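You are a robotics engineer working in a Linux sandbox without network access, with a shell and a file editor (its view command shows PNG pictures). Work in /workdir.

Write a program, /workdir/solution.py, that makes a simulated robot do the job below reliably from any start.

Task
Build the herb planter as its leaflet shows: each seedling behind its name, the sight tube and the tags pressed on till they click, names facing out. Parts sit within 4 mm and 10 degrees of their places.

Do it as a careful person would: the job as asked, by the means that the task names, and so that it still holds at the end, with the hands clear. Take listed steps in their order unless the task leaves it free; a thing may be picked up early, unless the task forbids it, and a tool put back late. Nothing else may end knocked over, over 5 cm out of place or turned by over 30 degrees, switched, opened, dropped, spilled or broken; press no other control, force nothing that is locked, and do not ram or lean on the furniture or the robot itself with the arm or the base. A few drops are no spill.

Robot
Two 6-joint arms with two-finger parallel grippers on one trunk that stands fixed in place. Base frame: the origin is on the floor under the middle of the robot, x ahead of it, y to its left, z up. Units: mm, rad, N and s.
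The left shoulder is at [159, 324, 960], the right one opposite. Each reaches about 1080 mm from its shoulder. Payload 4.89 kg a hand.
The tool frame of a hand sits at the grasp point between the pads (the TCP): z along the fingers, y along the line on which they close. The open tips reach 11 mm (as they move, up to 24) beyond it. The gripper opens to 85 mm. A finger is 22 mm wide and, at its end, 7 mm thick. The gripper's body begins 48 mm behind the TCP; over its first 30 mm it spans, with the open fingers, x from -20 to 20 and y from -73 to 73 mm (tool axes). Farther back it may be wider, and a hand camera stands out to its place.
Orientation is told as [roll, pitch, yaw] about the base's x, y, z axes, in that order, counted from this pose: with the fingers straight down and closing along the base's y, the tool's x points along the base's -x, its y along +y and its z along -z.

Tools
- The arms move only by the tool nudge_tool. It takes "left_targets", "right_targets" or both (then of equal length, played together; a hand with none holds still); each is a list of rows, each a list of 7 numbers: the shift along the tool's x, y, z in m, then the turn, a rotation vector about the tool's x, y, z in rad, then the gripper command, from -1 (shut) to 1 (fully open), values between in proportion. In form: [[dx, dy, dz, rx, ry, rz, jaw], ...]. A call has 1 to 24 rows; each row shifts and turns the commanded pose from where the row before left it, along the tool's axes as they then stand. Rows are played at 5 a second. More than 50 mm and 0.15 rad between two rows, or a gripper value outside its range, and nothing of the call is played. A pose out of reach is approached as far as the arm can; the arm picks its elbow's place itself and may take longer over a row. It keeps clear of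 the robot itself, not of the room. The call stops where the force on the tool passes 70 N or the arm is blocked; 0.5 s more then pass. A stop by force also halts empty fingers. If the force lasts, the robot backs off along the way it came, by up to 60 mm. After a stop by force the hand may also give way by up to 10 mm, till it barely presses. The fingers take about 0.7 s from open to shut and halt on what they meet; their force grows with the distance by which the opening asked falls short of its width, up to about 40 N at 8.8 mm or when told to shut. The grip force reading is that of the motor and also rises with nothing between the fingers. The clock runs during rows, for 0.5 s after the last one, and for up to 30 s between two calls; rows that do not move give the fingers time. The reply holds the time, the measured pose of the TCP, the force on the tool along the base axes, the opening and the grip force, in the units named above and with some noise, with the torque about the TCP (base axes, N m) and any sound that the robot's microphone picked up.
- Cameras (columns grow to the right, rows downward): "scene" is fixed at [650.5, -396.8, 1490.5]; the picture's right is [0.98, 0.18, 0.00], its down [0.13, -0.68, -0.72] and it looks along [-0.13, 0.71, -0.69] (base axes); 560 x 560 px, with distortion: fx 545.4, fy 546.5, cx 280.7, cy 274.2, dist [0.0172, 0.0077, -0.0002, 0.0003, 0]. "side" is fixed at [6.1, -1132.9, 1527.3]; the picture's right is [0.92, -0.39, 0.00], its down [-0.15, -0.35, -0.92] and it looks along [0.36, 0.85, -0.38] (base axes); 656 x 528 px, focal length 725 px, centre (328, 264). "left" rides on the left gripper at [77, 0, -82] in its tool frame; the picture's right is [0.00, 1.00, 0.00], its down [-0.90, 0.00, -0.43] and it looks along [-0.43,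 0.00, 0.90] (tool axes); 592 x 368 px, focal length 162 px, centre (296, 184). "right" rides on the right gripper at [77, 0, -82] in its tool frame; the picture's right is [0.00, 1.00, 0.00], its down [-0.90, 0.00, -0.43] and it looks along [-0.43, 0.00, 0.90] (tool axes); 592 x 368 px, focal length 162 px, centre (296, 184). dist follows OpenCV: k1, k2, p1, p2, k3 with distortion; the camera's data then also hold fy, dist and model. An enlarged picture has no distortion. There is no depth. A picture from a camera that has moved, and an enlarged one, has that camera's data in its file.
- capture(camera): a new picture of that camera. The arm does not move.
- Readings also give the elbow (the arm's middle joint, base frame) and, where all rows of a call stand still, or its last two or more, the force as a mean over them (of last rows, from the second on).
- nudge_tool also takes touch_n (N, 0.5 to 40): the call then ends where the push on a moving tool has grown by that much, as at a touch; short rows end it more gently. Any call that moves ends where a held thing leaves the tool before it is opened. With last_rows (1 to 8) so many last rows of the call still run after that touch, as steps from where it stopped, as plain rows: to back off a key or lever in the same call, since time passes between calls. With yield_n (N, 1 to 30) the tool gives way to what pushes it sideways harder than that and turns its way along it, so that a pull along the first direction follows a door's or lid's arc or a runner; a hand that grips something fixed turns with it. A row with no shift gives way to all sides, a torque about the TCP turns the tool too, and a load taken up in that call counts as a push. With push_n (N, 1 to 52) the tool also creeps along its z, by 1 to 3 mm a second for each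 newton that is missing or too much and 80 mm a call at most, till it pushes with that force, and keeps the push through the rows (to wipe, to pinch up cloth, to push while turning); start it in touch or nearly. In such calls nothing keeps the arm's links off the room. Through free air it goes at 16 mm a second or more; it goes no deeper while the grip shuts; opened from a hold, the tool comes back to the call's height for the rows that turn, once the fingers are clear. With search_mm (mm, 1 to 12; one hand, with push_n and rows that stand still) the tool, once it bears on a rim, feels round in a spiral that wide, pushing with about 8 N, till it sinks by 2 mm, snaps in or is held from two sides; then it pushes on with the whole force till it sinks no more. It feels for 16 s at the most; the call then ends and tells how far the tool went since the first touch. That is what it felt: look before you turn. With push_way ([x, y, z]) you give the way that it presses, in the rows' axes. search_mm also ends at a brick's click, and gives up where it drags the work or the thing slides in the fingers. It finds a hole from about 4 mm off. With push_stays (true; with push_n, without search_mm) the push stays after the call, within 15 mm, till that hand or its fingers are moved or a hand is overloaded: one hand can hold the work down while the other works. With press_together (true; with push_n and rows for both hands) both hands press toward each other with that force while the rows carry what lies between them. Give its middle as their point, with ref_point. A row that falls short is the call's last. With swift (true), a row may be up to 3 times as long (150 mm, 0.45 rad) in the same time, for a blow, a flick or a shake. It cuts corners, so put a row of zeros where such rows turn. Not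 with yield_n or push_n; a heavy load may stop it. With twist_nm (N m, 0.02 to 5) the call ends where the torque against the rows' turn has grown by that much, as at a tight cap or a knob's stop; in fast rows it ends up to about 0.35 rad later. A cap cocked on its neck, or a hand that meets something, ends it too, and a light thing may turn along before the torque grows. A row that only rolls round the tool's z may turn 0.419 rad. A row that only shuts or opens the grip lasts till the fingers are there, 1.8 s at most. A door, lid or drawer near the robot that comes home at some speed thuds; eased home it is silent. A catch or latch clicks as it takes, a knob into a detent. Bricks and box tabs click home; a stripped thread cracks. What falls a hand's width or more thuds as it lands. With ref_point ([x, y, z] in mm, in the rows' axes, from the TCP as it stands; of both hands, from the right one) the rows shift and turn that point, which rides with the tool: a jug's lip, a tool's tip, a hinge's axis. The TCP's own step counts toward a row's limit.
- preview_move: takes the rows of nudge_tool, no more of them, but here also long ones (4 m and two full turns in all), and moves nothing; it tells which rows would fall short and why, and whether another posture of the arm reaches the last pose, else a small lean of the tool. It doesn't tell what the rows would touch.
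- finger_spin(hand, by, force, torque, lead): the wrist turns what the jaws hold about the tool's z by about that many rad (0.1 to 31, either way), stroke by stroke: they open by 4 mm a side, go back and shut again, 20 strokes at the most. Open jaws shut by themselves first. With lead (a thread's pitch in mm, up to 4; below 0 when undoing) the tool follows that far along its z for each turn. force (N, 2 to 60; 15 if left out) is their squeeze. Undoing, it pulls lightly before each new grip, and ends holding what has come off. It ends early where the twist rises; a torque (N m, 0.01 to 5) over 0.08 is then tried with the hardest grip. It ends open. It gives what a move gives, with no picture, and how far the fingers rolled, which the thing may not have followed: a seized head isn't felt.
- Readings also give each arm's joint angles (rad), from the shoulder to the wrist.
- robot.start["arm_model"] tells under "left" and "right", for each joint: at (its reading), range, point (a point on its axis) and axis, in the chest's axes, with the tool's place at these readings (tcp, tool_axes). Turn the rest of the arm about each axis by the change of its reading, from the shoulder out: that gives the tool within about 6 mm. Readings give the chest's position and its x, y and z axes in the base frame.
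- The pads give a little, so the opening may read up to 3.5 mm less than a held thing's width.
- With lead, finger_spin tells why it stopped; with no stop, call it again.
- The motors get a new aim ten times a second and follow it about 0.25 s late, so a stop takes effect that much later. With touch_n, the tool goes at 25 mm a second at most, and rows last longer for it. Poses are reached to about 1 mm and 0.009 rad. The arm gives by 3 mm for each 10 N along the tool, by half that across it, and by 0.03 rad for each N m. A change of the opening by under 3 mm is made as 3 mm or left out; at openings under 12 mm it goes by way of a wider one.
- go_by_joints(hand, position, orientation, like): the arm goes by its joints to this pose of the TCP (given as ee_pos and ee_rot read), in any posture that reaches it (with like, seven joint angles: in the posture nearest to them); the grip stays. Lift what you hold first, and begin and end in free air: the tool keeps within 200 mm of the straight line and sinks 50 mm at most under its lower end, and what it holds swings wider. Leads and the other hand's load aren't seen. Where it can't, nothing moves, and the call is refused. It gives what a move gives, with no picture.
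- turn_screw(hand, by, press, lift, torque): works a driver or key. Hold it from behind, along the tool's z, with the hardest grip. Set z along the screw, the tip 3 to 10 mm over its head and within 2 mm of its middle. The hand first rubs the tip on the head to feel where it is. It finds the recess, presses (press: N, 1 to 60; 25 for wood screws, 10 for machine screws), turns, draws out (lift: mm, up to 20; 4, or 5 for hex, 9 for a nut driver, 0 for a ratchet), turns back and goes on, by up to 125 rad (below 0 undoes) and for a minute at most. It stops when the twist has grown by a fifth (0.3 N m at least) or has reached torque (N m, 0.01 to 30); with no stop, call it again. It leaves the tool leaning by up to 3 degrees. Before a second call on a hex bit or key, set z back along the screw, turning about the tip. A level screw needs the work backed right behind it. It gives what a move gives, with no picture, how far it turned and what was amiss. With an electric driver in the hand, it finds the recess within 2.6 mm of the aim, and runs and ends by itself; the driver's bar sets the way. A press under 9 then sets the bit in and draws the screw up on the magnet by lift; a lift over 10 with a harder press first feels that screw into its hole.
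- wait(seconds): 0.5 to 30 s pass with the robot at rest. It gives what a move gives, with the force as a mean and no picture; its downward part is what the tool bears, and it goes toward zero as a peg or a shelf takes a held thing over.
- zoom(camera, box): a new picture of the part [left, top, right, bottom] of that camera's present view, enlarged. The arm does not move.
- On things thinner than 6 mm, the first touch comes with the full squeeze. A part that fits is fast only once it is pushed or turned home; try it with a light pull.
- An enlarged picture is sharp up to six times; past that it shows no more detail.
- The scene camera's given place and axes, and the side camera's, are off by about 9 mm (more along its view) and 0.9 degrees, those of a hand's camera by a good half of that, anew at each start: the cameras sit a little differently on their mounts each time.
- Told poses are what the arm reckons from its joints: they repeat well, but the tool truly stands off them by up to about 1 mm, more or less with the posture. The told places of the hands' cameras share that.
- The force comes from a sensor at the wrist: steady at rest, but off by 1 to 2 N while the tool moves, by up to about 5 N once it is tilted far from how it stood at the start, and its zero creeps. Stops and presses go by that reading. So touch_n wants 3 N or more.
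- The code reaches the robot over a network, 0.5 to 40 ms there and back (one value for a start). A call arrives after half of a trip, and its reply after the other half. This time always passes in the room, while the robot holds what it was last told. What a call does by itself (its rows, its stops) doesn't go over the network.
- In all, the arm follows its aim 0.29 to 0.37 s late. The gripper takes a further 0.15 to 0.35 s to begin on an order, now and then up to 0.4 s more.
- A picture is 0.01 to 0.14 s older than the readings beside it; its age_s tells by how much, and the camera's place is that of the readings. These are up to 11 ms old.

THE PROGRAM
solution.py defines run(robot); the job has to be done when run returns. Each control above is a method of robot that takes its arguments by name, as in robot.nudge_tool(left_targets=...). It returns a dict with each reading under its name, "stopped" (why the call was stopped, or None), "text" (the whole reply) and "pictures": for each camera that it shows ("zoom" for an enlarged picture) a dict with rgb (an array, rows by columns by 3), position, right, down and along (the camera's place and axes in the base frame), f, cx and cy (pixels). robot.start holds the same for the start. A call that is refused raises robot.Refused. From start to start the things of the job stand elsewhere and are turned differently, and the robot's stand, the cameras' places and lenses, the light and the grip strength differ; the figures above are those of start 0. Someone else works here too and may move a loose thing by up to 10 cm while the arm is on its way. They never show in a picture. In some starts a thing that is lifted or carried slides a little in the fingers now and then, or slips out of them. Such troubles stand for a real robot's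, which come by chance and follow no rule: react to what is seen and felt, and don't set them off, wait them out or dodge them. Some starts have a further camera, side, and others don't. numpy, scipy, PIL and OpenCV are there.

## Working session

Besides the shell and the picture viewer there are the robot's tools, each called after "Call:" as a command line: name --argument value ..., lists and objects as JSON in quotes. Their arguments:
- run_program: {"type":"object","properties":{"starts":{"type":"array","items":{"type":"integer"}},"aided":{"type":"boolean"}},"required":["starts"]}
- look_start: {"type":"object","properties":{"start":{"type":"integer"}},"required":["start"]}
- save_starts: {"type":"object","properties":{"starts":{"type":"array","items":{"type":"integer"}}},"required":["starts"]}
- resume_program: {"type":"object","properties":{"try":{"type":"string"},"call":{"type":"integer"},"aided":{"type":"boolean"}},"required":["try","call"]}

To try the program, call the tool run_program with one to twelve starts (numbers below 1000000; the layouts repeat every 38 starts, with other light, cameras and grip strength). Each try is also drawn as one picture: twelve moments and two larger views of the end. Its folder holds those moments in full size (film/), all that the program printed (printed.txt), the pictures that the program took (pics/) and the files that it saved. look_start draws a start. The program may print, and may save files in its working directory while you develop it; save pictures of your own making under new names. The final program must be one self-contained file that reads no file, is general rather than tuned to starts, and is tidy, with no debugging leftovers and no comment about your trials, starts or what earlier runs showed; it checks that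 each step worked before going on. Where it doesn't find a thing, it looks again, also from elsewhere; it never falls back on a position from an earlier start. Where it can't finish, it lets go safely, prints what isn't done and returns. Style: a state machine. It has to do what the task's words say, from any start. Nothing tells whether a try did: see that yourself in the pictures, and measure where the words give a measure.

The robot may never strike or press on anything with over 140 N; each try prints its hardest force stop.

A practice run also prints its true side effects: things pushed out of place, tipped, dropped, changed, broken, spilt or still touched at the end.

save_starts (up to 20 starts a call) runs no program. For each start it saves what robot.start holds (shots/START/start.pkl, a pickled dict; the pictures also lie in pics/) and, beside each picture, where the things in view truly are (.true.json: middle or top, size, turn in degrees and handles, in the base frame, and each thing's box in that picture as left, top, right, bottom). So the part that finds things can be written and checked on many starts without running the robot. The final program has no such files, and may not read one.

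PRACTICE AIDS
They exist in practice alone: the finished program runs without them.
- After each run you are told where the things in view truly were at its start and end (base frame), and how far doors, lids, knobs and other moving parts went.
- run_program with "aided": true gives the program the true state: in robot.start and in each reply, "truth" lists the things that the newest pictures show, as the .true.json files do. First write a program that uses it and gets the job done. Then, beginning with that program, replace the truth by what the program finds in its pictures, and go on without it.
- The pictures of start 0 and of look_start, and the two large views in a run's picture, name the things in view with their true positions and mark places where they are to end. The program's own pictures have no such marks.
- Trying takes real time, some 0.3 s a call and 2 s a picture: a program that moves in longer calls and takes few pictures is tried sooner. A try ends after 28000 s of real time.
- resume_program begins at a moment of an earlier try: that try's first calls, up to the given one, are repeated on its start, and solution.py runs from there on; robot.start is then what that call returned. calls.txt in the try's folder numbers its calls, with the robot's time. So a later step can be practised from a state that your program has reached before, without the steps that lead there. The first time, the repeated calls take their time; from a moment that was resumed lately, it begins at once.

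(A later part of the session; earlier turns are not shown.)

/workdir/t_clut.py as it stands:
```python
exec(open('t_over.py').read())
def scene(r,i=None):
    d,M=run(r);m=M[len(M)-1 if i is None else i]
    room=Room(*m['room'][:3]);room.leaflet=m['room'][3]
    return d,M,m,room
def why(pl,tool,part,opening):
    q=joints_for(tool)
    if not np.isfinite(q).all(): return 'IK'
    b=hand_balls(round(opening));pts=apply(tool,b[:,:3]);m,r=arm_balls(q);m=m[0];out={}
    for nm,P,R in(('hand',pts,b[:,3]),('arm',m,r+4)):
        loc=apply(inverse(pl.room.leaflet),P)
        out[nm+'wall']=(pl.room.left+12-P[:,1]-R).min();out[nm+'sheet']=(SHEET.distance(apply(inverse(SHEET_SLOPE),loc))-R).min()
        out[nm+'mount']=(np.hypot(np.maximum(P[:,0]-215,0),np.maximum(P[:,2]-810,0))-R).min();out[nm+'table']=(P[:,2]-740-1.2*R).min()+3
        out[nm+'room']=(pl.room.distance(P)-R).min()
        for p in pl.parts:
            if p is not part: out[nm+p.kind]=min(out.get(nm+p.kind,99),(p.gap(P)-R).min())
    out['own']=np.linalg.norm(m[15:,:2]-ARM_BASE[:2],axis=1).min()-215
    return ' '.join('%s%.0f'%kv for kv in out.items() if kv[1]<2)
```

Call:
run_program --starts '[7,1,6,31,17,19,26,33,34,35,13,32]' --aided true

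```text
start 7: the program ran to its end; ended at 895 s after 627 calls; force stops 0; side effects: none; picture: runs/014_start7/film.png
truly, at the start (base frame, mm): planter trough middle [673.0, 305.0, 772.0], turned -88.0 degrees; planter deck middle [569.0, 295.0, 751.0], turned -90.0 degrees; felt wick middle [485.0, 356.0, 753.0], turned 10.0 degrees; herb pot middle [615.0, 516.0, 765.0], turned 107.0 degrees; basil seedling middle [644.0, 62.0, 791.0], turned 169.0 degrees; felt wick middle [763.0, 289.0, 753.0], turned 100.0 degrees; herb pot middle [459.0, 487.0, 765.0], turned 175.0 degrees; coriander seedling middle [708.0, 103.0, 791.0], turned -75.0 degrees; felt wick middle [467.0, 403.0, 753.0], turned -53.0 degrees; herb pot middle [451.0, 571.0, 765.0], turned 85.0 degrees; chive seedling middle [614.0, -23.0, 791.0], turned -81.0 degrees; water float middle [636.0, 585.0, 783.0], turned -22.0 degrees; purple name tag middle [489.0, 120.0, 748.0], turned 99.0 degrees; green name tag middle [549.0, 120.0, 757.0], turned -72.0 degrees; yellow name tag middle [472.0, 257.0, 748.0], turned -151.0 degrees; sight tube middle [526.0, 499.0, 763.0], turned -102.0 degrees
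truly, at the end (base frame, mm): planter trough middle [673.0, 305.0, 772.0], turned -88.0 degrees; planter deck middle [690.0, 306.0, 809.0], turned -88.0 degrees; felt wick middle [689.0, 333.0, 760.0], turned 25.0 degrees; herb pot middle [692.0, 267.0, 798.0], turned 34.0 degrees; basil seedling middle [688.0, 399.0, 828.0], turned 171.0 degrees; herb pot middle [688.0, 399.0, 798.0], turned 132.0 degrees; coriander seedling middle [689.0, 333.0, 828.0], turned 17.0 degrees; felt wick middle [691.0, 267.0, 760.0], turned -66.0 degrees; herb pot middle [689.0, 333.0, 798.0], turned 72.0 degrees; chive seedling middle [693.0, 267.0, 828.0], turned 145.0 degrees; water float middle [694.0, 203.0, 790.0], turned -111.0 degrees; purple name tag middle [489.0, 120.0, 748.0], turned 99.0 degrees; green name tag middle [549.0, 120.0, 757.0], turned -72.0 degrees; yellow name tag middle [472.0, 257.0, 748.0], turned -151.0 degrees; sight tube middle [693.0, 204.0, 835.0], turned 125.0 degrees; cup peg middle [527.0, -75.0, 781.0], turned -90.0 degrees
done 12 real 1107 cpu 93

start 1: the program ran to its end; ended at 916 s after 642 calls; force stops 0; side effects: hp tag0 is still touched; picture: runs/014_start1/film.png
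truly, at the start (base frame, mm): planter trough middle [681.0, 295.0, 772.0], turned -90.0 degrees; planter deck middle [561.0, 253.0, 751.0], turned -88.0 degrees; felt wick middle [470.0, 382.0, 753.0], turned 87.0 degrees; herb pot middle [808.0, 577.0, 765.0], turned -179.0 degrees; basil seedling middle [600.0, -23.0, 791.0], turned -76.0 degrees; felt wick middle [516.0, 427.0, 753.0], turned 150.0 degrees; herb pot middle [665.0, 515.0, 765.0], turned 134.0 degrees; coriander seedling middle [650.0, 46.0, 791.0], turned -78.0 degrees; felt wick middle [507.0, 494.0, 753.0], turned 63.0 degrees; herb pot middle [658.0, 614.0, 765.0], turned 26.0 degrees; chive seedling middle [721.0, 52.0, 791.0], turned -77.0 degrees; water float middle [761.0, 345.0, 783.0], turned -2.0 degrees; purple name tag middle [482.0, 127.0, 748.0], turned 69.0 degrees; green name tag middle [549.0, 15.0, 757.0], turned -86.0 degrees; yellow name tag middle [483.0, 306.0, 748.0], turned -11.0 degrees; sight tube middle [451.0, 466.0, 753.0], turned 113.0 degrees
truly, at the end (base frame, mm): planter trough middle [680.0, 295.0, 772.0], turned -90.0 degrees; planter deck middle [696.0, 294.0, 809.0], turned -90.0 degrees; felt wick middle [697.0, 389.0, 760.0], turned 97.0 degrees; herb pot middle [696.0, 321.0, 798.0], turned -56.0 degrees; basil seedling middle [697.0, 387.0, 828.0], turned -1.0 degrees; felt wick middle [697.0, 323.0, 760.0], turned 113.0 degrees; herb pot middle [696.0, 388.0, 798.0], turned 64.0 degrees; coriander seedling middle [696.0, 322.0, 828.0], turned 12.0 degrees; felt wick middle [697.0, 257.0, 760.0], turned 33.0 degrees; herb pot middle [696.0, 257.0, 798.0], turned -79.0 degrees; chive seedling middle [696.0, 256.0, 828.0], turned 178.0 degrees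; water float middle [696.0, 193.0, 790.0], turned -17.0 degrees; purple name tag middle [545.0, 148.0, 832.0], turned 63.0 degrees; green name tag middle [549.0, 15.0, 757.0], turned -86.0 degrees; yellow name tag middle [483.0, 306.0, 748.0], turned -11.0 degrees; sight tube middle [696.0, 192.0, 835.0], turned 165.0 degrees
done 12 real 1150 cpu 88

start 6: the program ran to its end; ended at 857 s after 607 calls; force stops 0; side effects: none; picture: runs/014_start6/film.png
truly, at the start (base frame, mm): planter trough middle [757.0, 317.0, 772.0], turned -89.0 degrees; planter deck middle [598.0, 301.0, 751.0], turned -85.0 degrees; felt wick middle [578.0, 624.0, 753.0], turned -25.0 degrees; herb pot middle [745.0, 653.0, 765.0], turned 21.0 degrees; basil seedling middle [565.0, 45.0, 791.0], turned 37.0 degrees; felt wick middle [519.0, 523.0, 753.0], turned -46.0 degrees; herb pot middle [784.0, 558.0, 765.0], turned -110.0 degrees; coriander seedling middle [750.0, 134.0, 791.0], turned -76.0 degrees; felt wick middle [519.0, 631.0, 753.0], turned 16.0 degrees; herb pot middle [669.0, 506.0, 765.0], turned 39.0 degrees; chive seedling middle [822.0, 124.0, 791.0], turned 51.0 degrees; water float middle [573.0, 533.0, 783.0], turned 24.0 degrees; purple name tag middle [648.0, 118.0, 757.0], turned -83.0 degrees; green name tag middle [705.0, 60.0, 757.0], turned -95.0 degrees; yellow name tag middle [521.0, 300.0, 757.0], turned -110.0 degrees; sight tube middle [503.0, 429.0, 753.0], turned 83.0 degrees
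truly, at the end (base frame, mm): planter trough middle [757.0, 317.0, 772.0], turned -89.0 degrees; planter deck middle [773.0, 317.0, 809.0], turned -90.0 degrees; felt wick middle [784.0, 297.0, 757.0], turned -3.0 degrees; herb pot middle [773.0, 280.0, 798.0], turned -99.0 degrees; basil seedling middle [773.0, 411.0, 828.0], turned 27.0 degrees; felt wick middle [772.0, 411.0, 760.0], turned -37.0 degrees; herb pot middle [773.0, 346.0, 798.0], turned -156.0 degrees; coriander seedling middle [773.0, 346.0, 828.0], turned 30.0 degrees; felt wick middle [773.0, 345.0, 760.0], turned -67.0 degrees; herb pot middle [773.0, 412.0, 798.0], turned 9.0 degrees; chive seedling middle [773.0, 279.0, 828.0], turned -53.0 degrees; water float middle [774.0, 215.0, 790.0], turned -6.0 degrees; purple name tag middle [717.0, 410.0, 767.0], turned -89.0 degrees; green name tag middle [705.0, 60.0, 757.0], turned -95.0 degrees; yellow name tag middle [521.0, 300.0, 757.0], turned -110.0 degrees; sight tube middle [774.0, 215.0, 835.0], turned -12.0 degrees
done 13 real 1129 cpu 87

start 31: the program ran to its end; ended at 914 s after 646 calls; force stops 0; side effects: none; picture: runs/014_start31/film.png
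truly, at the start (base frame, mm): planter trough middle [731.0, 245.0, 772.0], turned -90.0 degrees; planter deck middle [619.0, 245.0, 751.0], turned -90.0 degrees; felt wick middle [607.0, 424.0, 753.0], turned 74.0 degrees; herb pot middle [612.0, 545.0, 765.0], turned 69.0 degrees; basil seedling middle [676.0, -54.0, 791.0], turned -119.0 degrees; felt wick middle [813.0, 396.0, 753.0], turned 92.0 degrees; herb pot middle [499.0, 464.0, 765.0], turned 147.0 degrees; coriander seedling middle [770.0, 43.0, 791.0], turned -98.0 degrees; felt wick middle [823.0, 328.0, 753.0], turned -12.0 degrees; herb pot middle [726.0, 478.0, 765.0], turned 59.0 degrees; chive seedling middle [840.0, 14.0, 791.0], turned -103.0 degrees; water float middle [478.0, 297.0, 783.0], turned -94.0 degrees; purple name tag middle [535.0, 100.0, 748.0], turned -81.0 degrees; green name tag middle [558.0, -7.0, 748.0], turned 159.0 degrees; yellow name tag middle [493.0, 205.0, 748.0], turned 115.0 degrees; sight tube middle [654.0, 473.0, 763.0], turned -88.0 degrees
truly, at the end (base frame, mm): planter trough middle [729.0, 245.0, 772.0], turned -89.0 degrees; planter deck middle [746.0, 245.0, 809.0], turned -89.0 degrees; felt wick middle [746.0, 207.0, 760.0], turned 68.0 degrees; herb pot middle [745.0, 207.0, 798.0], turned -171.0 degrees; basil seedling middle [745.0, 339.0, 828.0], turned -118.0 degrees; felt wick middle [745.0, 339.0, 760.0], turned 72.0 degrees; herb pot middle [745.0, 339.0, 798.0], turned 117.0 degrees; coriander seedling middle [746.0, 271.0, 828.0], turned -127.0 degrees; felt wick middle [746.0, 273.0, 760.0], turned -13.0 degrees; herb pot middle [746.0, 272.0, 798.0], turned -16.0 degrees; chive seedling middle [746.0, 206.0, 828.0], turned -87.0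 degrees; water float middle [747.0, 144.0, 790.0], turned -108.0 degrees; purple name tag middle [690.0, 339.0, 767.0], turned -91.0 degrees; green name tag middle [691.0, 273.0, 767.0], turned -89.0 degrees; yellow name tag middle [691.0, 207.0, 767.0], turned -90.0 degrees; sight tube middle [747.0, 143.0, 835.0], turned 168.0 degrees
done 15 real 1150 cpu 70

start 17: the program ran to its end; ended at 921 s after 657 calls; force stops 0; side effects: none; picture: runs/014_start17/film.png
truly, at the start (base frame, mm): planter trough middle [642.0, 357.0, 772.0], turned -82.0 degrees; planter deck middle [522.0, 304.0, 751.0], turned -92.0 degrees; felt wick middle [529.0, 483.0, 753.0], turned -162.0 degrees; herb pot middle [811.0, 580.0, 765.0], turned -147.0 degrees; basil seedling middle [506.0, 10.0, 791.0], turned 73.0 degrees; felt wick middle [404.0, 98.0, 753.0], turned 43.0 degrees; herb pot middle [581.0, 587.0, 765.0], turned -50.0 degrees; coriander seedling middle [664.0, 95.0, 791.0], turned -109.0 degrees; felt wick middle [513.0, 103.0, 753.0], turned -22.0 degrees; herb pot middle [405.0, 546.0, 765.0], turned 60.0 degrees; chive seedling middle [655.0, 6.0, 791.0], turned -80.0 degrees; water float middle [390.0, 331.0, 783.0], turned -89.0 degrees; purple name tag middle [441.0, 186.0, 748.0], turned 174.0 degrees; green name tag middle [450.0, 84.0, 757.0], turned -81.0 degrees; yellow name tag middle [431.0, 265.0, 748.0], turned 40.0 degrees; sight tube middle [442.0, 416.0, 753.0], turned -133.0 degrees
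truly, at the end (base frame, mm): planter trough middle [641.0, 359.0, 772.0], turned -83.0 degrees; planter deck middle [657.0, 360.0, 809.0], turned -83.0 degrees; felt wick middle [654.0, 389.0, 760.0], turned 165.0 degrees; herb pot middle [662.0, 322.0, 798.0], turned 113.0 degrees; basil seedling middle [646.0, 452.0, 828.0], turned 141.0 degrees; felt wick middle [646.0, 454.0, 760.0], turned 104.0 degrees; herb pot middle [653.0, 387.0, 798.0], turned -72.0 degrees; coriander seedling middle [654.0, 387.0, 828.0], turned -11.0 degrees; felt wick middle [663.0, 323.0, 760.0], turned 27.0 degrees; herb pot middle [646.0, 453.0, 798.0], turned 21.0 degrees; chive seedling middle [663.0, 321.0, 828.0], turned -162.0 degrees; water float middle [670.0, 259.0, 790.0], turned -96.0 degrees; purple name tag middle [591.0, 447.0, 767.0], turned -83.0 degrees; green name tag middle [599.0, 382.0, 767.0], turned -82.0 degrees; yellow name tag middle [608.0, 316.0, 767.0], turned -83.0 degrees; sight tube middle [670.0, 259.0, 835.0], turned -35.0 degrees
done 15 real 1161 cpu 72

start 19: the program ran to its end; ended at 353 s after 235 calls; force stops 0; side effects: none; picture: runs/014_start19/film.png
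truly, at the start (base frame, mm): planter trough middle [733.0, 322.0, 772.0], turned -88.0 degrees; planter deck middle [619.0, 345.0, 751.0], turned -90.0 degrees; felt wick middle [561.0, 565.0, 753.0], turned -136.0 degrees; herb pot middle [921.0, 626.0, 765.0], turned -65.0 degrees; basil seedling middle [599.0, 58.0, 791.0], turned -96.0 degrees; felt wick middle [503.0, 544.0, 753.0], turned -29.0 degrees; herb pot middle [774.0, 530.0, 765.0], turned -121.0 degrees; coriander seedling middle [695.0, 138.0, 791.0], turned -77.0 degrees; felt wick middle [686.0, 497.0, 753.0], turned 148.0 degrees; herb pot middle [666.0, 611.0, 765.0], turned -96.0 degrees; chive seedling middle [764.0, 94.0, 791.0], turned -55.0 degrees; water float middle [620.0, 526.0, 783.0], turned 154.0 degrees; purple name tag middle [525.0, 164.0, 757.0], turned -71.0 degrees; green name tag middle [666.0, 43.0, 748.0], turned 23.0 degrees; yellow name tag middle [520.0, 259.0, 748.0], turned -30.0 degrees; sight tube middle [549.0, 489.0, 763.0], turned -97.0 degrees
truly, at the end (base frame, mm): planter trough middle [733.0, 322.0, 772.0], turned -88.0 degrees; planter deck middle [619.0, 345.0, 751.0], turned -90.0 degrees; felt wick middle [561.0, 565.0, 753.0], turned -136.0 degrees; herb pot middle [921.0, 626.0, 765.0], turned -65.0 degrees; basil seedling middle [599.0, 58.0, 791.0], turned -96.0 degrees; felt wick middle [735.0, 404.0, 757.0], turned -45.0 degrees; herb pot middle [774.0, 530.0, 765.0], turned -121.0 degrees; coriander seedling middle [695.0, 138.0, 791.0], turned -77.0 degrees; felt wick middle [755.0, 431.0, 757.0], turned 137.0 degrees; herb pot middle [666.0, 611.0, 765.0], turned -96.0 degrees; chive seedling middle [764.0, 94.0, 791.0], turned -55.0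 degrees; water float middle [620.0, 526.0, 783.0], turned 154.0 degrees; purple name tag middle [525.0, 164.0, 757.0], turned -71.0 degrees; green name tag middle [666.0, 43.0, 748.0], turned 23.0 degrees; yellow name tag middle [520.0, 259.0, 748.0], turned -30.0 degrees; sight tube middle [549.0, 489.0, 763.0], turned -97.0 degrees
done 0 real 561 cpu 67

start 26: the program ran to its end; ended at 1000 s after 708 calls; force stops 0; side effects: none; picture: runs/014_start26/film.png
truly, at the start (base frame, mm): planter trough middle [717.0, 386.0, 772.0], turned -90.0 degrees; planter deck middle [592.0, 399.0, 751.0], turned -86.0 degrees; felt wick middle [616.0, 659.0, 753.0], turned -165.0 degrees; herb pot middle [618.0, 582.0, 765.0], turned 97.0 degrees; basil seedling middle [620.0, 146.0, 791.0], turned -4.0 degrees; felt wick middle [456.0, 615.0, 753.0], turned -58.0 degrees; herb pot middle [721.0, 623.0, 765.0], turned -92.0 degrees; coriander seedling middle [717.0, 175.0, 791.0], turned -22.0 degrees; felt wick middle [482.0, 534.0, 753.0], turned -152.0 degrees; herb pot middle [871.0, 651.0, 765.0], turned -14.0 degrees; chive seedling middle [637.0, 209.0, 791.0], turned -96.0 degrees; water float middle [545.0, 595.0, 783.0], turned -20.0 degrees; purple name tag middle [472.0, 244.0, 748.0], turned -119.0 degrees; green name tag middle [551.0, 156.0, 757.0], turned -107.0 degrees; yellow name tag middle [486.0, 367.0, 748.0], turned -174.0 degrees; sight tube middle [549.0, 669.0, 753.0], turned -1.0 degrees
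truly, at the end (base frame, mm): planter trough middle [719.0, 386.0, 772.0], turned -91.0 degrees; planter deck middle [735.0, 386.0, 809.0], turned -91.0 degrees; felt wick middle [735.0, 348.0, 760.0], turned 158.0 degrees; herb pot middle [736.0, 480.0, 798.0], turned 96.0 degrees; basil seedling middle [736.0, 480.0, 828.0], turned 101.0 degrees; felt wick middle [736.0, 480.0, 760.0], turned -59.0 degrees; herb pot middle [735.0, 414.0, 798.0], turned -138.0 degrees; coriander seedling middle [736.0, 415.0, 828.0], turned 37.0 degrees; felt wick middle [736.0, 414.0, 760.0], turned 156.0 degrees; herb pot middle [733.0, 349.0, 798.0], turned -105.0 degrees; chive seedling middle [733.0, 348.0, 828.0], turned -82.0 degrees; water float middle [733.0, 284.0, 790.0], turned -51.0 degrees; purple name tag middle [681.0, 481.0, 767.0], turned -92.0 degrees; green name tag middle [680.0, 415.0, 767.0], turned -91.0 degrees; yellow name tag middle [680.0, 349.0, 767.0], turned -91.0 degrees; sight tube middle [733.0, 284.0, 835.0], turned -30.0 degrees
done 15 real 1242 cpu 84

start 33: the program ran to its end; ended at 652 s after 477 calls; force stops 0; side effects: none; picture: runs/014_start33/film.png
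truly, at the start (base frame, mm): planter trough middle [687.0, 291.0, 772.0], turned -82.0 degrees; planter deck middle [569.0, 295.0, 751.0], turned -90.0 degrees; felt wick middle [499.0, 427.0, 753.0], turned -21.0 degrees; herb pot middle [702.0, 541.0, 765.0], turned 97.0 degrees; basil seedling middle [587.0, 107.0, 791.0], turned -112.0 degrees; felt wick middle [431.0, 152.0, 753.0], turned 113.0 degrees; herb pot middle [472.0, 576.0, 765.0], turned 63.0 degrees; coriander seedling middle [715.0, 91.0, 791.0], turned -98.0 degrees; felt wick middle [625.0, 473.0, 753.0], turned 26.0 degrees; herb pot middle [891.0, 561.0, 765.0], turned -171.0 degrees; chive seedling middle [734.0, 18.0, 791.0], turned -78.0 degrees; water float middle [564.0, 469.0, 783.0], turned -35.0 degrees; purple name tag middle [493.0, 171.0, 757.0], turned -123.0 degrees; green name tag middle [469.0, 87.0, 757.0], turned -93.0 degrees; yellow name tag middle [461.0, 272.0, 748.0], turned -173.0 degrees; sight tube middle [588.0, 565.0, 753.0], turned -94.0 degrees
truly, at the end (base frame, mm): planter trough middle [687.0, 292.0, 772.0], turned -83.0 degrees; planter deck middle [704.0, 294.0, 809.0], turned -83.0 degrees; felt wick middle [691.0, 387.0, 760.0], turned -28.0 degrees; herb pot middle [701.0, 322.0, 798.0], turned 29.0 degrees; basil seedling middle [587.0, 107.0, 791.0], turned -112.0 degrees; felt wick middle [699.0, 321.0, 760.0], turned 131.0 degrees; herb pot middle [692.0, 387.0, 798.0], turned 41.0 degrees; coriander seedling middle [715.0, 91.0, 791.0], turned -98.0 degrees; felt wick middle [708.0, 256.0, 760.0], turned 30.0 degrees; herb pot middle [891.0, 561.0, 765.0], turned -171.0 degrees; chive seedling middle [734.0, 18.0, 791.0], turned -78.0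 degrees; water float middle [717.0, 193.0, 790.0], turned -87.0 degrees; purple name tag middle [493.0, 171.0, 757.0], turned -123.0 degrees; green name tag middle [469.0, 87.0, 757.0], turned -93.0 degrees; yellow name tag middle [461.0, 272.0, 748.0], turned -173.0 degrees; sight tube middle [717.0, 193.0, 835.0], turned 155.0 degrees
done 8 real 897 cpu 85

start 34: the program ran to its end; ended at 725 s after 526 calls; force stops 0; side effects: none; picture: runs/014_start34/film.png
truly, at the start (base frame, mm): planter trough middle [684.0, 225.0, 772.0], turned -93.0 degrees; planter deck middle [570.0, 220.0, 751.0], turned -91.0 degrees; felt wick middle [493.0, 433.0, 753.0], turned 63.0 degrees; herb pot middle [617.0, 413.0, 765.0], turned 15.0 degrees; basil seedling middle [591.0, -58.0, 791.0], turned -106.0 degrees; felt wick middle [501.0, 290.0, 753.0], turned -90.0 degrees; herb pot middle [892.0, 512.0, 765.0], turned 77.0 degrees; coriander seedling middle [686.0, 34.0, 791.0], turned -114.0 degrees; felt wick middle [505.0, 536.0, 753.0], turned -65.0 degrees; herb pot middle [672.0, 530.0, 765.0], turned -41.0 degrees; chive seedling middle [676.0, -69.0, 791.0], turned 66.0 degrees; water float middle [551.0, 469.0, 783.0], turned 159.0 degrees; purple name tag middle [470.0, 117.0, 748.0], turned -102.0 degrees; green name tag middle [560.0, 26.0, 757.0], turned -88.0 degrees; yellow name tag middle [476.0, 219.0, 748.0], turned 59.0 degrees; sight tube middle [441.0, 413.0, 763.0], turned -79.0 degrees
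truly, at the end (base frame, mm): planter trough middle [684.0, 225.0, 772.0], turned -93.0 degrees; planter deck middle [701.0, 224.0, 809.0], turned -93.0 degrees; felt wick middle [702.0, 253.0, 760.0], turned 55.0 degrees; herb pot middle [705.0, 318.0, 798.0], turned -18.0 degrees; basil seedling middle [591.0, -58.0, 791.0], turned -106.0 degrees; felt wick middle [705.0, 319.0, 760.0], turned -92.0 degrees; herb pot middle [892.0, 512.0, 765.0], turned 77.0 degrees; coriander seedling middle [686.0, 34.0, 791.0], turned -114.0 degrees; felt wick middle [699.0, 187.0, 760.0], turned -116.0 degrees; herb pot middle [702.0, 251.0, 798.0], turned -151.0 degrees; chive seedling middle [676.0, -69.0, 791.0], turned 66.0 degrees; water float middle [695.0, 122.0, 790.0], turned 120.0 degrees; purple name tag middle [470.0, 117.0, 748.0], turned -102.0 degrees; green name tag middle [560.0, 26.0, 757.0], turned -88.0 degrees; yellow name tag middle [476.0, 219.0, 748.0], turned 59.0 degrees; sight tube middle [696.0, 122.0, 835.0], turned 170.0 degrees
done 8 real 966 cpu 88

start 35: the program ran to its end; ended at 758 s after 553 calls; force stops 0; side effects: none; picture: runs/014_start35/film.png
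truly, at the start (base frame, mm): planter trough middle [645.0, 398.0, 772.0], turned -95.0 degrees; planter deck middle [523.0, 387.0, 751.0], turned -91.0 degrees; felt wick middle [422.0, 351.0, 753.0], turned 81.0 degrees; herb pot middle [588.0, 596.0, 765.0], turned 36.0 degrees; basil seedling middle [547.0, 211.0, 791.0], turned -101.0 degrees; felt wick middle [411.0, 538.0, 753.0], turned -96.0 degrees; herb pot middle [502.0, 648.0, 765.0], turned -167.0 degrees; coriander seedling middle [673.0, 174.0, 791.0], turned 146.0 degrees; felt wick middle [409.0, 674.0, 753.0], turned 64.0 degrees; herb pot middle [856.0, 692.0, 765.0], turned 138.0 degrees; chive seedling middle [558.0, 107.0, 791.0], turned 135.0 degrees; water float middle [433.0, 402.0, 783.0], turned 140.0 degrees; purple name tag middle [406.0, 244.0, 748.0], turned 9.0 degrees; green name tag middle [476.0, 146.0, 757.0], turned -99.0 degrees; yellow name tag middle [424.0, 463.0, 757.0], turned -59.0 degrees; sight tube middle [469.0, 575.0, 753.0], turned 47.0 degrees
truly, at the end (base frame, mm): planter trough middle [645.0, 398.0, 772.0], turned -95.0 degrees; planter deck middle [661.0, 397.0, 809.0], turned -95.0 degrees; felt wick middle [664.0, 425.0, 760.0], turned 49.0 degrees; herb pot middle [669.0, 490.0, 798.0], turned 31.0 degrees; basil seedling middle [547.0, 211.0, 791.0], turned -101.0 degrees; felt wick middle [670.0, 490.0, 760.0], turned -88.0 degrees; herb pot middle [663.0, 425.0, 798.0], turned 172.0 degrees; coriander seedling middle [673.0, 174.0, 791.0], turned 146.0 degrees; felt wick middle [657.0, 359.0, 760.0], turned 26.0 degrees; herb pot middle [856.0, 692.0, 765.0], turned 138.0 degrees; chive seedling middle [558.0, 107.0, 791.0], turned 135.0 degrees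; water float middle [651.0, 295.0, 790.0], turned 136.0 degrees; purple name tag middle [406.0, 244.0, 748.0], turned 9.0 degrees; green name tag middle [476.0, 146.0, 757.0], turned -99.0 degrees; yellow name tag middle [424.0, 463.0, 757.0], turned -59.0 degrees; sight tube middle [652.0, 296.0, 835.0], turned 148.0 degrees
done 8 real 993 cpu 95

start 13: the program ran to its end; ended at 1157 s after 793 calls; force stops 0; side effects: hp tag2 is still touched; picture: runs/014_start13/film.png
truly, at the start (base frame, mm): planter trough middle [634.0, 344.0, 772.0], turned -97.0 degrees; planter deck middle [519.0, 345.0, 751.0], turned -90.0 degrees; felt wick middle [497.0, 510.0, 753.0], turned -99.0 degrees; herb pot middle [606.0, 626.0, 765.0], turned 44.0 degrees; basil seedling middle [569.0, 165.0, 791.0], turned -101.0 degrees; felt wick middle [438.0, 334.0, 753.0], turned -42.0 degrees; herb pot middle [665.0, 537.0, 765.0], turned -85.0 degrees; coriander seedling middle [671.0, 135.0, 791.0], turned -84.0 degrees; felt wick middle [405.0, 99.0, 753.0], turned -141.0 degrees; herb pot middle [759.0, 575.0, 765.0], turned 79.0 degrees; chive seedling middle [618.0, 48.0, 791.0], turned -114.0 degrees; water float middle [486.0, 577.0, 783.0], turned 44.0 degrees; purple name tag middle [548.0, 82.0, 748.0], turned 67.0 degrees; green name tag middle [473.0, 80.0, 757.0], turned -82.0 degrees; yellow name tag middle [418.0, 222.0, 748.0], turned 40.0 degrees; sight tube middle [445.0, 457.0, 753.0], turned -165.0 degrees
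truly, at the end (base frame, mm): planter trough middle [633.0, 343.0, 772.0], turned -98.0 degrees; planter deck middle [649.0, 341.0, 809.0], turned -98.0 degrees; felt wick middle [644.0, 304.0, 760.0], turned -165.0 degrees; herb pot middle [644.0, 303.0, 798.0], turned -53.0 degrees; basil seedling middle [664.0, 433.0, 828.0], turned -19.0 degrees; felt wick middle [663.0, 434.0, 760.0], turned -13.0 degrees; herb pot middle [663.0, 433.0, 798.0], turned -79.0 degrees; coriander seedling middle [654.0, 367.0, 828.0], turned -32.0 degrees; felt wick middle [653.0, 368.0, 760.0], turned -133.0 degrees; herb pot middle [653.0, 367.0, 798.0], turned 11.0 degrees; chive seedling middle [644.0, 302.0, 828.0], turned -77.0 degrees; water float middle [636.0, 240.0, 790.0], turned 7.0 degrees; purple name tag middle [608.0, 442.0, 767.0], turned -98.0 degrees; green name tag middle [599.0, 376.0, 767.0], turned -98.0 degrees; yellow name tag middle [590.0, 311.0, 805.0], turned -97.0 degrees; sight tube middle [635.0, 239.0, 835.0], turned 171.0 degrees
done 14 real 1390 cpu 83

start 32: the program ran to its end; ended at 363 s after 253 calls; force stops 0; side effects: none; picture: runs/014_start32/film.png
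truly, at the start (base frame, mm): planter trough middle [742.0, 414.0, 772.0], turned -91.0 degrees; planter deck middle [620.0, 350.0, 751.0], turned -86.0 degrees; felt wick middle [882.0, 642.0, 753.0], turned -58.0 degrees; herb pot middle [758.0, 675.0, 765.0], turned 122.0 degrees; basil seedling middle [686.0, 99.0, 791.0], turned -112.0 degrees; felt wick middle [475.0, 411.0, 753.0], turned 25.0 degrees; herb pot middle [777.0, 595.0, 765.0], turned -90.0 degrees; coriander seedling middle [714.0, 176.0, 791.0], turned -132.0 degrees; felt wick middle [554.0, 135.0, 753.0], turned 88.0 degrees; herb pot middle [659.0, 613.0, 765.0], turned 32.0 degrees; chive seedling middle [780.0, 144.0, 791.0], turned -92.0 degrees; water float middle [512.0, 535.0, 783.0], turned 100.0 degrees; purple name tag middle [519.0, 235.0, 757.0], turned -110.0 degrees; green name tag middle [619.0, 133.0, 757.0], turned -70.0 degrees; yellow name tag middle [539.0, 325.0, 748.0], turned 118.0 degrees; sight tube middle [505.0, 482.0, 753.0], turned -175.0 degrees
truly, at the end (base frame, mm): planter trough middle [742.0, 414.0, 772.0], turned -91.0 degrees; planter deck middle [620.0, 350.0, 751.0], turned -86.0 degrees; felt wick middle [882.0, 642.0, 753.0], turned -58.0 degrees; herb pot middle [758.0, 675.0, 765.0], turned 122.0 degrees; basil seedling middle [686.0, 99.0, 791.0], turned -112.0 degrees; felt wick middle [759.0, 442.0, 760.0], turned -7.0 degrees; herb pot middle [777.0, 595.0, 765.0], turned -90.0 degrees; coriander seedling middle [714.0, 176.0, 791.0], turned -132.0 degrees; felt wick middle [760.0, 508.0, 760.0], turned 142.0 degrees; herb pot middle [659.0, 613.0, 765.0], turned 32.0 degrees; chive seedling middle [780.0, 144.0, 791.0], turned -92.0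 degrees; water float middle [512.0, 535.0, 783.0], turned 100.0 degrees; purple name tag middle [519.0, 235.0, 757.0], turned -110.0 degrees; green name tag middle [619.0, 133.0, 757.0], turned -70.0 degrees; yellow name tag middle [539.0, 325.0, 748.0], turned 118.0 degrees; sight tube middle [505.0, 482.0, 753.0], turned -175.0 degrees
done 2 real 570 cpu 75
```

```bash
cd /workdir && for s in 7 1 6 31 17 19 26 33 34 35 13 32; do echo "== $s"; grep -h "setback\|room\|not done\|Trace\|Error" runs/014_start$s/log.txt | cut -c1-170; done; python3 t_world.py | grep -v "guess  \|est  "
```

```text
== 7
  room 395.0 634.0 740.5 [795.4 295.2] 0.1 mount [0.9 3.6 3.2] [-0.4  -0.36  0.07] missing []
** 678 s setback in grasp: the purple tag isn't between the fingers
** 751 s setback in grasp: the purple tag isn't between the fingers
** 823 s setback in grasp: the purple tag isn't between the fingers
** 895 s setback in grasp: the purple tag isn't between the fingers
** 895 s not done: purple tag, green tag, yellow tag
== 1
  room 391.0 634.0 740.4 [795.9 295.2] 0.2 mount [ 2.1 -1.1 -6.8] [ 0.44 -1.14 -0.43] missing []
** 470 s setback in grasp: the pot isn't between the fingers
** 908 s setback in carry: no clear way
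** 911 s setback in carry: no clear way
** 914 s setback in carry: no clear way
** 916 s setback in recover: no clear way
** 916 s not done: purple tag, green tag, yellow tag
== 6
  room 443.0 684.0 740.4 [845.6 381.2] 0.4 mount [ 1.6 -0.9 -8.1] [0.32 0.45 0.79] missing []
** 224 s setback in carry: stopped in row 16 (left hand): the held thing left the tool; the commanded pose is now the measured one
** 594 s setback in carry: stopped in row 6 (left hand): the held thing left the tool; the commanded pose is now the measured one
** 844 s setback in approach: no clear way
** 848 s setback in search: no clear way
** 853 s setback in search: no clear way
** 857 s setback in search: no clear way
** 857 s not done: green tag, yellow tag
== 31
  room 443.0 584.0 741.2 [855.5 282.4] -0.3 mount [-1.1  0.8  3.4] [ 0.86 -0.22 -0.38] missing []
== 17
  room 343.0 634.0 740.1 [751.4 272.3] -0.3 mount [ 1.1 -2.4 -8.8] [ 0.04 -0.48 -1.81] missing []
== 19
  room 441.0 682.0 740.8 [853.9 307.9] 0.7 mount [-2.7  0.7 -4.3] [-0.14 -0.43  0.56] missing []
** 135 s setback in grasp: the fingers closed to 29 mm
** 232 s setback in insert: the wick didn't go home
** 242 s setback in carry: the wick isn't seen in the fingers
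** 353 s setback in release: the wick isn't seen in its place
** 353 s not done: wick, wick, wick, float, deck, tube, pot, pot, pot, basil, coriander, chive, purple tag, green tag, yellow tag
== 26
  room 393.0 732.0 740.2 [794.2 347.7] -1.4 mount [-2.1 -4.4  0.7] [-0.65 -1.33  0.02] missing []
== 33
  room 395.0 634.0 741.0 [799.5 300.8] -0.3 mount [ 5.4 -2.2 11.4] [-1.25  0.21 -0.42] missing []
** 507 s setback in choose: no way to take the pot
** 552 s setback in choose: no way to take the pot
** 602 s setback in choose: no way to take the pot
** 652 s setback in choose: no way to take the pot
** 652 s not done: pot, basil, coriander, chive, purple tag, green tag, yellow tag
== 34
  room 391.0 584.0 740.3 [781.  225.1] -3.4 mount [-0.6 -2.6 -2.1] [-0.75  0.82  0.29] missing []
** 128 s setback in grasp: the wick isn't between the fingers
** 581 s setback in choose: no way to take the pot
** 626 s setback in choose: no way to take the pot
** 676 s setback in choose: no way to take the pot
** 725 s setback in choose: no way to take the pot
** 725 s not done: pot, basil, coriander, chive, purple tag, green tag, yellow tag
== 35
  room 345.0 732.0 740.2 [734.1 408.9] 2.1 mount [-1.6  4.8 -5.4] [-0.12 -0.29  0.24] missing []
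** 298 s setback in grasp: the deck isn't between the fingers
** 611 s setback in choose: no way to take the pot
** 657 s setback in choose: no way to take the pot
** 708 s setback in choose: no way to take the pot
** 758 s setback in choose: no way to take the pot
** 758 s not done: pot, basil, coriander, chive, purple tag, green tag, yellow tag
== 13
  room 343.0 684.0 739.3 [732.4 302. ] 1.5 mount [0.9 0.4 0.3] [ 0.15 -0.31 -0.65] missing []
** 1008 s setback in carry: the yellow tag isn't seen in the fingers
** 1058 s setback in carry: the yellow tag isn't seen in the fingers
** 1107 s setback in carry: the yellow tag isn't seen in the fingers
** 1157 s setback in carry: the yellow tag isn't seen in the fingers
** 1157 s not done: yellow tag
== 32
  room 443.0 732.0 740.2 [846.3 390.8] -0.5 mount [-6.  -5.7 -4. ] [0.11 0.86 0.78] missing []
** 207 s setback in choose: no way to take the wick
** 254 s setback in choose: no way to take the wick
** 309 s setback in choose: no way to take the wick
** 363 s setback in choose: no way to take the wick
** 363 s not done: wick, float, deck, tube, pot, pot, pot, basil, coriander, chive, purple tag, green tag, yellow tag
0 -0.021578676757813085  | pot behind -4 side 62 wall 44 | chive behind 14 side 122 wall 648
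1 0.003490658503988659  | pot behind 12 side 72 wall 73
2 0.012995655297202383  | pot behind 133 side 80 wall 74 NONE | chive behind 28 side 36 wall 610
4 0.06429513641271449  | pot behind 3 side 99 wall 102
5 0.019512898529234636  | pot behind 20 side 68 wall 102
8 0.00421127195252246  | pot behind 33 side 69 wall 76 NONE
9 0.0015158678116084894  | pot behind 83 side 80 wall 101 NONE
10 -0.0013728794781015044  | chive behind 17 side 90 wall 628
13 0.026179938779914945  | pot behind 27 side 63 wall 125
14 0.026990358938037796  | pot behind 67 side 80 wall 85 NONE
15 0.01783873635798618  | pot behind 58 side 68 wall 76 NONE
17 -0.005235987755982988  | pot behind 60 side 98 wall 70
19 0.012217304763960306  | pot behind 67 side 108 wall 72
21 -0.0003505168824248796  | pot behind 32 side 64 wall 81 | chive behind 2 side 62 wall 627
23 -0.0024086170867267313  | wick behind 10 side 55 wall 76
26 -0.024434609527920613  | pot behind 77 side 93 wall 97
31 -0.005235987755982988  | chive behind -16 side 58 wall 586
32 -0.008726646259971648  | wick behind 36 side 41 wall 106
33 -0.005235987755982988  | pot behind 92 side 50 wall 89 NONE
34 -0.059341194567807204  | pot behind 111 side 77 wall 88 NONE
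35 0.03665191429188092  | pot behind 122 side 73 wall 56 NONE
```

```bash
cd /workdir && sed -n '/chive is in place/,$p' runs/014_start31/log.txt | cut -c1-170 | head -70; grep -h "plug" runs/014*/log.txt | cut -c1-80 | sort | sed -n '1,4p;$p'
```

```text
** 653 s the chive is in place
  plan #465 purple tag [535.  99.] stage tilt 45>63 open 71 merit 5.5
     p84 track purple tag 1.00 moved [-1.8 -0.1 -0. ] err [-1.7 -0.8  1.3] a1.0
     p85 track purple tag 0.91 moved [-2.9  0.2 -0. ] err [-4.6 -0.6  1.3] a1.5
     p86 in_hand 0.99 d [-1.1  0.1 -0. ] [-0.   0.2  0. ] y0.1 w50.0 err [-3.7 -0.4  1.4] a0.9
     p87 in_hand 0.90 d [ 0.1  0.1 -0.1] [-0.   0.2  0. ] y0.2 w50.0 err [ 1.6 -1.2  2.8] a1.1
     #488 {'touch_n': 3} TOUCH [] off [ 0.5 -0.3  3. ] F [-0.9, 0.5, 1.9] w 50.0
  plan #490 purple tag [568. 114.] final tilt 16>16 open 71 merit 5.4
     p88 track purple tag 0.96 moved [-1.9  1.  -0. ] err [ 0.1 -0.   1.2] a0.3
     lettering (np.float64(-1.0), 0.5608333333333333)
     p89 track purple tag 0.97 moved [ 0.3 -0.1 -0. ] err [ 0.4 -0.1  1.2] a0.3
     p90 in_hand 1.00 d [-0.3 -0.2 -0.9] [ 0.  -0.1 -0. ] y-0.2 w50.0 err [-0.3 -0.4  1. ] a0.4
     p91 in_hand 1.00 d [ 0.  -0.1 -0.1] [ 0.   0.2 -0. ] y-0.3 w50.0 err [ 0.  -0.6  1. ] a0.2
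     p92 track trough 0.89 moved [ 1.2  2.1 -0. ] err [-0.1  0.3  1.2] a0.1
     #519 {'touch_n': 4} TOUCH [] off [ 0.6 -0.3 11.6] F [-0.2, 0.0, -0.3] w 50.0
     #520 {'push_n': 30, 'search_mm': 3} it sank and bears again, or is held from two sides ['the left tool went since the first touch: [-3.1, -0.6, -1.5]', 'heard: snap'
     p93 track purple tag 1.00 moved [-2.2 -0.8  2. ] err [ 0.  -0.5  1.2] a0.1
** 740 s the purple tag is in place
  plan #524 green tag [558.  -7.] stage tilt 45>63 open 71 merit 5.4
     p94 track green tag 0.88 moved [0.3 1.  0. ] err [0.7 0.8 1.3] a1.1
     p95 track green tag 0.92 moved [ 0.6  2.3 -0. ] err [1.3 3.2 1.3] a1.0
     p96 in_hand 0.90 d [-1.   0.  -0.2] [ 0.   1.9 -0. ] y0.0 w50.0 err [0.3 1.5 1.3] a1.3
     p97 in_hand 0.93 d [-0.  0.  0.] [ 0. -0. -0.] y0.0 w50.0 err [ 1.4 -1.2  1.7] a2.1
     #548 {'touch_n': 3} TOUCH [] off [-0.1  0.2  1.8] F [-0.8, 0.8, 2.1] w 50.0
  plan #550 green tag [568.  99.] final tilt 16>16 open 71 merit 5.4
     p98 track green tag 0.83 moved [-1.6  0.7 -0. ] err [ 0.4 -0.3  1.2] a0.3
     lettering (np.float64(-1.0), 0.35270833333333335)
     p99 track green tag 0.95 moved [-0.1 -0.1 -0. ] err [ 0.3 -0.3  1.2] a0.3
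     p100 in_hand 0.97 d [-0.3  0.1 -0.8] [-0.  -0.1  0. ] y0.1 w50.0 err [-0.2  0.   0.7] a0.2
     p101 in_hand 0.98 d [ 0.   0.  -0.1] [-0.   0.2  0. ] y0.2 w50.0 err [-0.1 -0.3  1.2] a0.2
     p102 track trough 0.89 moved [-1.2 -0.8  0. ] err [ 0.8 -0.8  1.2] a0.4
     #579 {'touch_n': 4} TOUCH [] off [-0.   0.6  4.5] F [0.7, -0.3, 1.4] w 50.0
     #580 {'push_n': 34}  ['heard: snap'] off [0.5 1.1 2.6] F [-4.6, 3.8, 29.3] w 50.0
     p103 track green tag 1.00 moved [0.2 0.8 2. ] err [-0.1 -0.4  1.2] a1.0
** 825 s the green tag is in place
  plan #584 yellow tag [493. 205.] stage tilt 45>63 open 71 merit 4.8
     p104 track yellow tag 0.99 moved [1.6 0.8 0. ] err [1.8 0.4 1.3] a1.0
     p105 track yellow tag 0.79 moved [ 1.2  0.6 -0. ] err [3.  1.  1.3] a1.3
     p106 in_hand 0.79 d [-1.2  0.   1.1] [-0.  -0.1  0. ] y0.0 w50.0 err [ 0.7 -0.   0.6] a0.0
     p107 in_hand 0.90 d [-0.2  0.   0.1] [-0.   0.1  0. ] y0.1 w50.0 err [ 0.5 -0.3  0.4] a1.0
     #609 {'touch_n': 3} TOUCH [] off [ 0.7  0.3 -0.1] F [-0.4, 0.2, 1.5] w 50.0
  plan #611 yellow tag [538. 144.] final tilt 16>16 open 71 merit 5.4
     p108 track yellow tag 0.93 moved [-0.7  1.1  0. ] err [0.3 0.1 1.2] a0.1
     lettering (np.float64(-1.0), 0.383125)
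     p109 track yellow tag 0.97 moved [ 0.2 -0.2  0. ] err [ 0.5 -0.1  1.2] a0.2
     p110 in_hand 1.00 d [-0.3 -0.1 -0.8] [-0.  -0.1  0. ] y-0.1 w50.0 err [ 0.  -0.2  1. ] a0.3
     p111 in_hand 0.98 d [ 0.1 -0.  -0.1] [-0.   0.4  0. ] y-0.1 w50.0 err [ 0.5 -0.8  0.6] a0.3
     p112 track trough 0.90 moved [ 0.2  0.4 -0. ] err [ 1.  -0.5  1.2] a0.6
     #640 {'touch_n': 4} TOUCH [] off [-0.4 -0.1  4.2] F [1.3, 0.2, 0.3] w 50.0
     #641 {'push_n': 34}  ['heard: snap'] off [0.5 0.1 2.3] F [-6.5, 4.0, 29.7] w 50.0
     p113 track yellow tag 0.99 moved [-0.4  0.1  2.3] err [ 0.1 -0.5  1.4] a0.1
** 912 s the yellow tag is in place
** 914 s the planter is built
     plug 0.89 [0.   0.82 0.18] err [-0.2  0.1  0. ]
     plug 0.93 [0.   0.81 0.27] err [0.9 0.1 0.3]
     plug 0.99 [0.   0.51 0.08] err [0.2 1.4 0. ]
     plug 0.99 [0.   0.82 0.23] err [-0.2 -0.2  0.2]
     plug 1.00 [0.74 0.   0.  ] err [0.4 0.1 0.3]
```

```bash
cd /workdir && sed -n '1,45p' runs/014_start6/log.txt | cut -c1-200; echo ......; grep -n -B12 -A25 "594 s" runs/014_start6/log.txt | cut -c1-200
```

```text
** 86 s found 16 parts
  room 443.0 684.0 740.4 [845.6 381.2] 0.4 mount [ 1.6 -0.9 -8.1] [0.32 0.45 0.79] missing []
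  plan #70 wick [519. 523.] final tilt 0>0 open 44 merit 8.0
     p12 track wick 0.98 moved [-0.3 -0.1  0. ] err [ 0.  -0.5 -0.1]
     p13 track wick 0.94 moved [0.4 0.  0. ] err [ 0.4 -0.5 -0.1]
     p14 in_hand 0.92 d [-0.  -0.1 -0.7] [ 0.  -0.2  0. ] y-0.1 w19.7 err [ 0.3  0.1 -0.6]
     p15 in_hand 0.90 d [0.7 0.1 1.7] [-0.  -0.3 -0. ] y-0.1 w19.7 err [ 0.1 -0.5 -0.3]
     p16 track trough 0.85 moved [ 0.  -0.2  0. ] err [ 0.1 -0.7  0.4] a0.3
     #99 {'touch_n': 4} the held thing left the tool [] off [ 0.3 -0.4 -2.2] F [-0.3, 0.1, 0.3] w 19.7
     p17 track wick 0.91 moved [-0.6 -0.1 -0. ] err [-0.2 -0.6  0.7]
** 156 s the wick is in place
  plan #103 wick [519. 631.] final tilt 16>16 open 44 merit 5.3
     p18 track wick 1.00 moved [-0.1 -0.2  0. ] err [ 0.3 -0.1 -0.1]
     p19 track wick 0.91 moved [0.2 0.3 0. ] err [ 0.5  0.1 -0.1]
     #116 {} the held thing left the tool []  F [-0.1, 0.4, 0.8] w 22.4
     p20 in_hand 0.85 d [-0.1 -0.1 -0.1] [ 0.  -0.2 -0. ] y-0.1 w20.4 err [ 0.2  0.6 -0.3]
     p21 in_hand 0.96 d [ 0.  -0.   0.1] [-0.  -0.1  0. ] y-0.1 w20.4 err [ 0.8 -0.4 -0.6]
     p22 track trough 0.97 moved [-0.2 -0.1  0. ] err [-0.1 -0.9  0.4] a0.4
     #132 {'touch_n': 4} TOUCH [] off [ 0.6  0.1 -1.2] F [-0.1, 0.4, 0.2] w 20.4
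     p23 track wick 0.96 moved [-0.6  0.3  0.3] err [-0.5 -0.3  1. ]
** 200 s the wick is in place
  plan #136 wick [578. 624.] final tilt 16>16 open 44 merit 2.5
     p24 track wick 0.97 moved [-0.  0.  0.] err [-0.1 -0.3 -0.1]
     p25 track wick 0.94 moved [ 0.1 -0.1  0. ] err [-0.1 -0.4 -0.1]
     p26 in_hand 0.86 d [-0.2 -0.5 -0.5] [ 0.  -0.2 -0. ] y-0.5 w20.1 err [0.3 0.6 0.4]
     #153 {} the held thing left the tool [] off [-0.7 -0.4 88.5] F [-0.3, -0.2, 0.9] w 19.7
** 224 s setback in carry: stopped in row 16 (left hand): the held thing left the tool; the commanded pose is now the measured one
     p27 in_hand 0.60 d [ 1.   0.  -3.7] [-0.  19.1  0. ] y-0.5 w19.0 err [-13.1 -18.4  51.5]
     p28 track trough 0.96 moved [-0.1 -0.  -0. ] err [-0.2 -0.9  0.4] a0.3
     #168 {'touch_n': 4} TOUCH [] off [-0.2  0.1 15.5] F [0.7, 0.3, 1.0] w 19.0
     #169 {'push_n': 10, 'search_mm': 3} it sank and bears again, or is held from two sides ['the left tool went since the first touch: [4.3, 0.2, -7.5]'] off [ 3.  -0.1  7.4] F [0.5, 0.6, 1.6] w 19.0
     p29 track wick 0.42 moved [-1.2  2.8  0.1] err [-12.4 -15.8   3.8]
** 251 s the wick is in place
  plan #173 float [573. 534.] final tilt 0>0 open 29 merit 8.0
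     p30 track float 0.82 moved [ 0.3 -0.1 -0. ] err [ 0.4  0.5 -0.1]
     p31 track float 0.81 moved [-0.1 -0.1 -0. ] err [ 0.3  0.5 -0.1]
     p32 in_hand 0.65 d [-0.8 -0.5 -0.1] [-0.  0. -0.] y-0.5 w6.8 err [ 0.7 -0.3 -1.4]
     p33 in_hand 0.95 d [ 0.   0.1 -0.2] [-0.  0. -0.] y-0.4 w6.8 err [ 0.6 -0.  -0.6]
     p34 track trough 0.79 moved [0.1 0.3 0. ] err [-0.1 -0.6  0.4] a0.4
     #202 {'touch_n': 4} TOUCH [] off [ 0.2 -0.2 -0.4] F [-1.0, -0.2, 1.1] w 6.8
     p35 track float 0.70 moved [-0.7  0.1 -0.1] err [-0.2 -0.2  0.6]
** 292 s the float is in place
  plan #206 deck [597. 301.] final tilt 0>0 open 84 merit 7.2
     p36 track deck 0.78 moved [ 0.2 -0.2  0. ] err [-0.4 -0.6  0.5] a0.0
     p37 track deck 0.80 moved [0.1 0.2 0. ] err [-0.3 -0.4  0.5] a0.0
......
89-     p65 track pot 0.90 moved [0.3 0.5 0. ] err [0.3 0.9 0.4]
90-     p66 in_hand 0.96 d [ 0.1 -0.  -1.1] [-0.  -0.5  0. ] y-0.0 w51.7 err [-0.1  0.7 -0. ]
91-     p67 in_hand 0.90 d [-0.  -0.   0.1] [-0.  -0.1  0. ] y-0.0 w51.7 err [ 1.1 -0.9  0.3]
92-     p68 track deck 0.95 moved [-0.1 -0.  -0. ] err [-0.3  0.3  0.5] a0.2
93-     #396 {'touch_n': 4} TOUCH [] off [-0.3 -0.1  1.1] F [-0.4, 0.4, 0.7] w 51.7
94-     p69 track pot 0.90 moved [-1.   0.4  0.5] err [-0.1 -0.3  0.7]
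95-** 572 s the pot is in place
96-  plan #400 basil [565.  45.] final tilt 0>0 open 58 merit 8.0
97-     p70 track basil 0.81 moved [-0.1 -0.3  0. ] err [-0.4  0.1  0.4]
98-     p71 track basil 0.87 moved [-0.1  0.1  0. ] err [-0.5  0.2  0.4]
99-     p72 in_hand 0.91 d [-0.6 -0.2 -2.1] [0.  0.4 0. ] y-0.2 w36.7 err [-0.6  0.   1.9]
100-     #417 {} the held thing left the tool ['heard: thud'] off [-124.4 -276.4   82.5] F [-0.8, 0.4, -0.9] w 0.0
101:** 594 s setback in carry: stopped in row 6 (left hand): the held thing left the tool; the commanded pose is now the measured one
102-  plan #457 basil [605.  83.] final tilt 0>0 open 58 merit 8.0
103-     p79 track basil 0.84 moved [-0.  -0.4  0. ] err [-0.3 -0.7  0.4]
104-     p80 track basil 0.84 moved [-0.  0.  0.] err [-0.3 -0.6  0.4]
105-     p81 in_hand 0.91 d [-0.8 -0.6 -0.9] [-0.   1.6 -0. ] y-0.6 w37.1 err [ 0.3 -0.6  0.4]
106-     p82 in_hand 0.88 d [-0.  0.  0.] [ 0.  -0.1 -0. ] y-0.6 w37.1 err [ 0.8 -0.3  0.6]
107-     p83 track pot 0.85 moved [1.3 0.5 0. ] err [ 0.1 -0.3  0.2]
108-     #486 {'touch_n': 4} TOUCH [] off [-0.8 -0.4  1.4] F [-0.7, 0.2, 0.2] w 37.1
109-     p84 track pot 0.78 moved [-0.7 -0.3  0. ] err [ 0.4 -0.6  0.2]
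110-     plug 1.00 [0.69 0.   0.  ] err [-0.6 -0.6  0.2]
111-** 692 s the basil is in place
112-  plan #490 coriander [750. 134.] final tilt 0>0 open 58 merit 7.8
113-     p85 track coriander 0.91 moved [-0.3 -0.1 -0. ] err [0.  0.1 0.4]
114-     p86 track coriander 0.83 moved [-0.1 -0.2  0. ] err [-0.1 -0.1  0.4]
115-     p87 in_hand 0.94 d [-0.6  0.1 -1.5] [-0.   0.5 -0. ] y0.1 w37.1 err [-0.6 -0.4  1.3]
116-     p88 in_hand 0.89 d [0.2 0.1 0. ] [-0.   0.4 -0. ] y0.2 w37.1 err [ 0.4 -0.5  1. ]
117-     p89 track pot 0.80 moved [-1.8 -0.1  0. ] err [-0.3 -0.4  0.2]
118-     #519 {'touch_n': 4} TOUCH [] off [1.  0.1 1.9] F [-0.9, 0.2, 0.0] w 37.1
119-     p90 track pot 0.75 moved [0.1 0.2 0. ] err [-0.2 -0.2  0.2]
120-     plug 0.99 [0.   0.82 0.23] err [-0.2 -0.2  0.2]
121-** 736 s the coriander is in place
122-  plan #523 chive [822. 124.] final tilt 0>0 open 58 merit 8.0
123-     p91 track chive 0.82 moved [-0.1 -0.6  0. ] err [ 0.2 -0.5  0.4]
124-     p92 track chive 0.90 moved [-0.4  0.1  0. ] err [-0.1 -0.4  0.4]
125-     p93 in_hand 0.88 d [-0.1 -0.6 -1. ] [ 0.  -0.3 -0. ] y-0.6 w37.1 err [-0.5 -1.1 -0.1]
126-     p94 in_hand 0.93 d [ 0.1  0.  -1.6] [-0.   1.8 -0. ] y-0.6 w37.1 err [-0.8 -0.2  1.9]
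```

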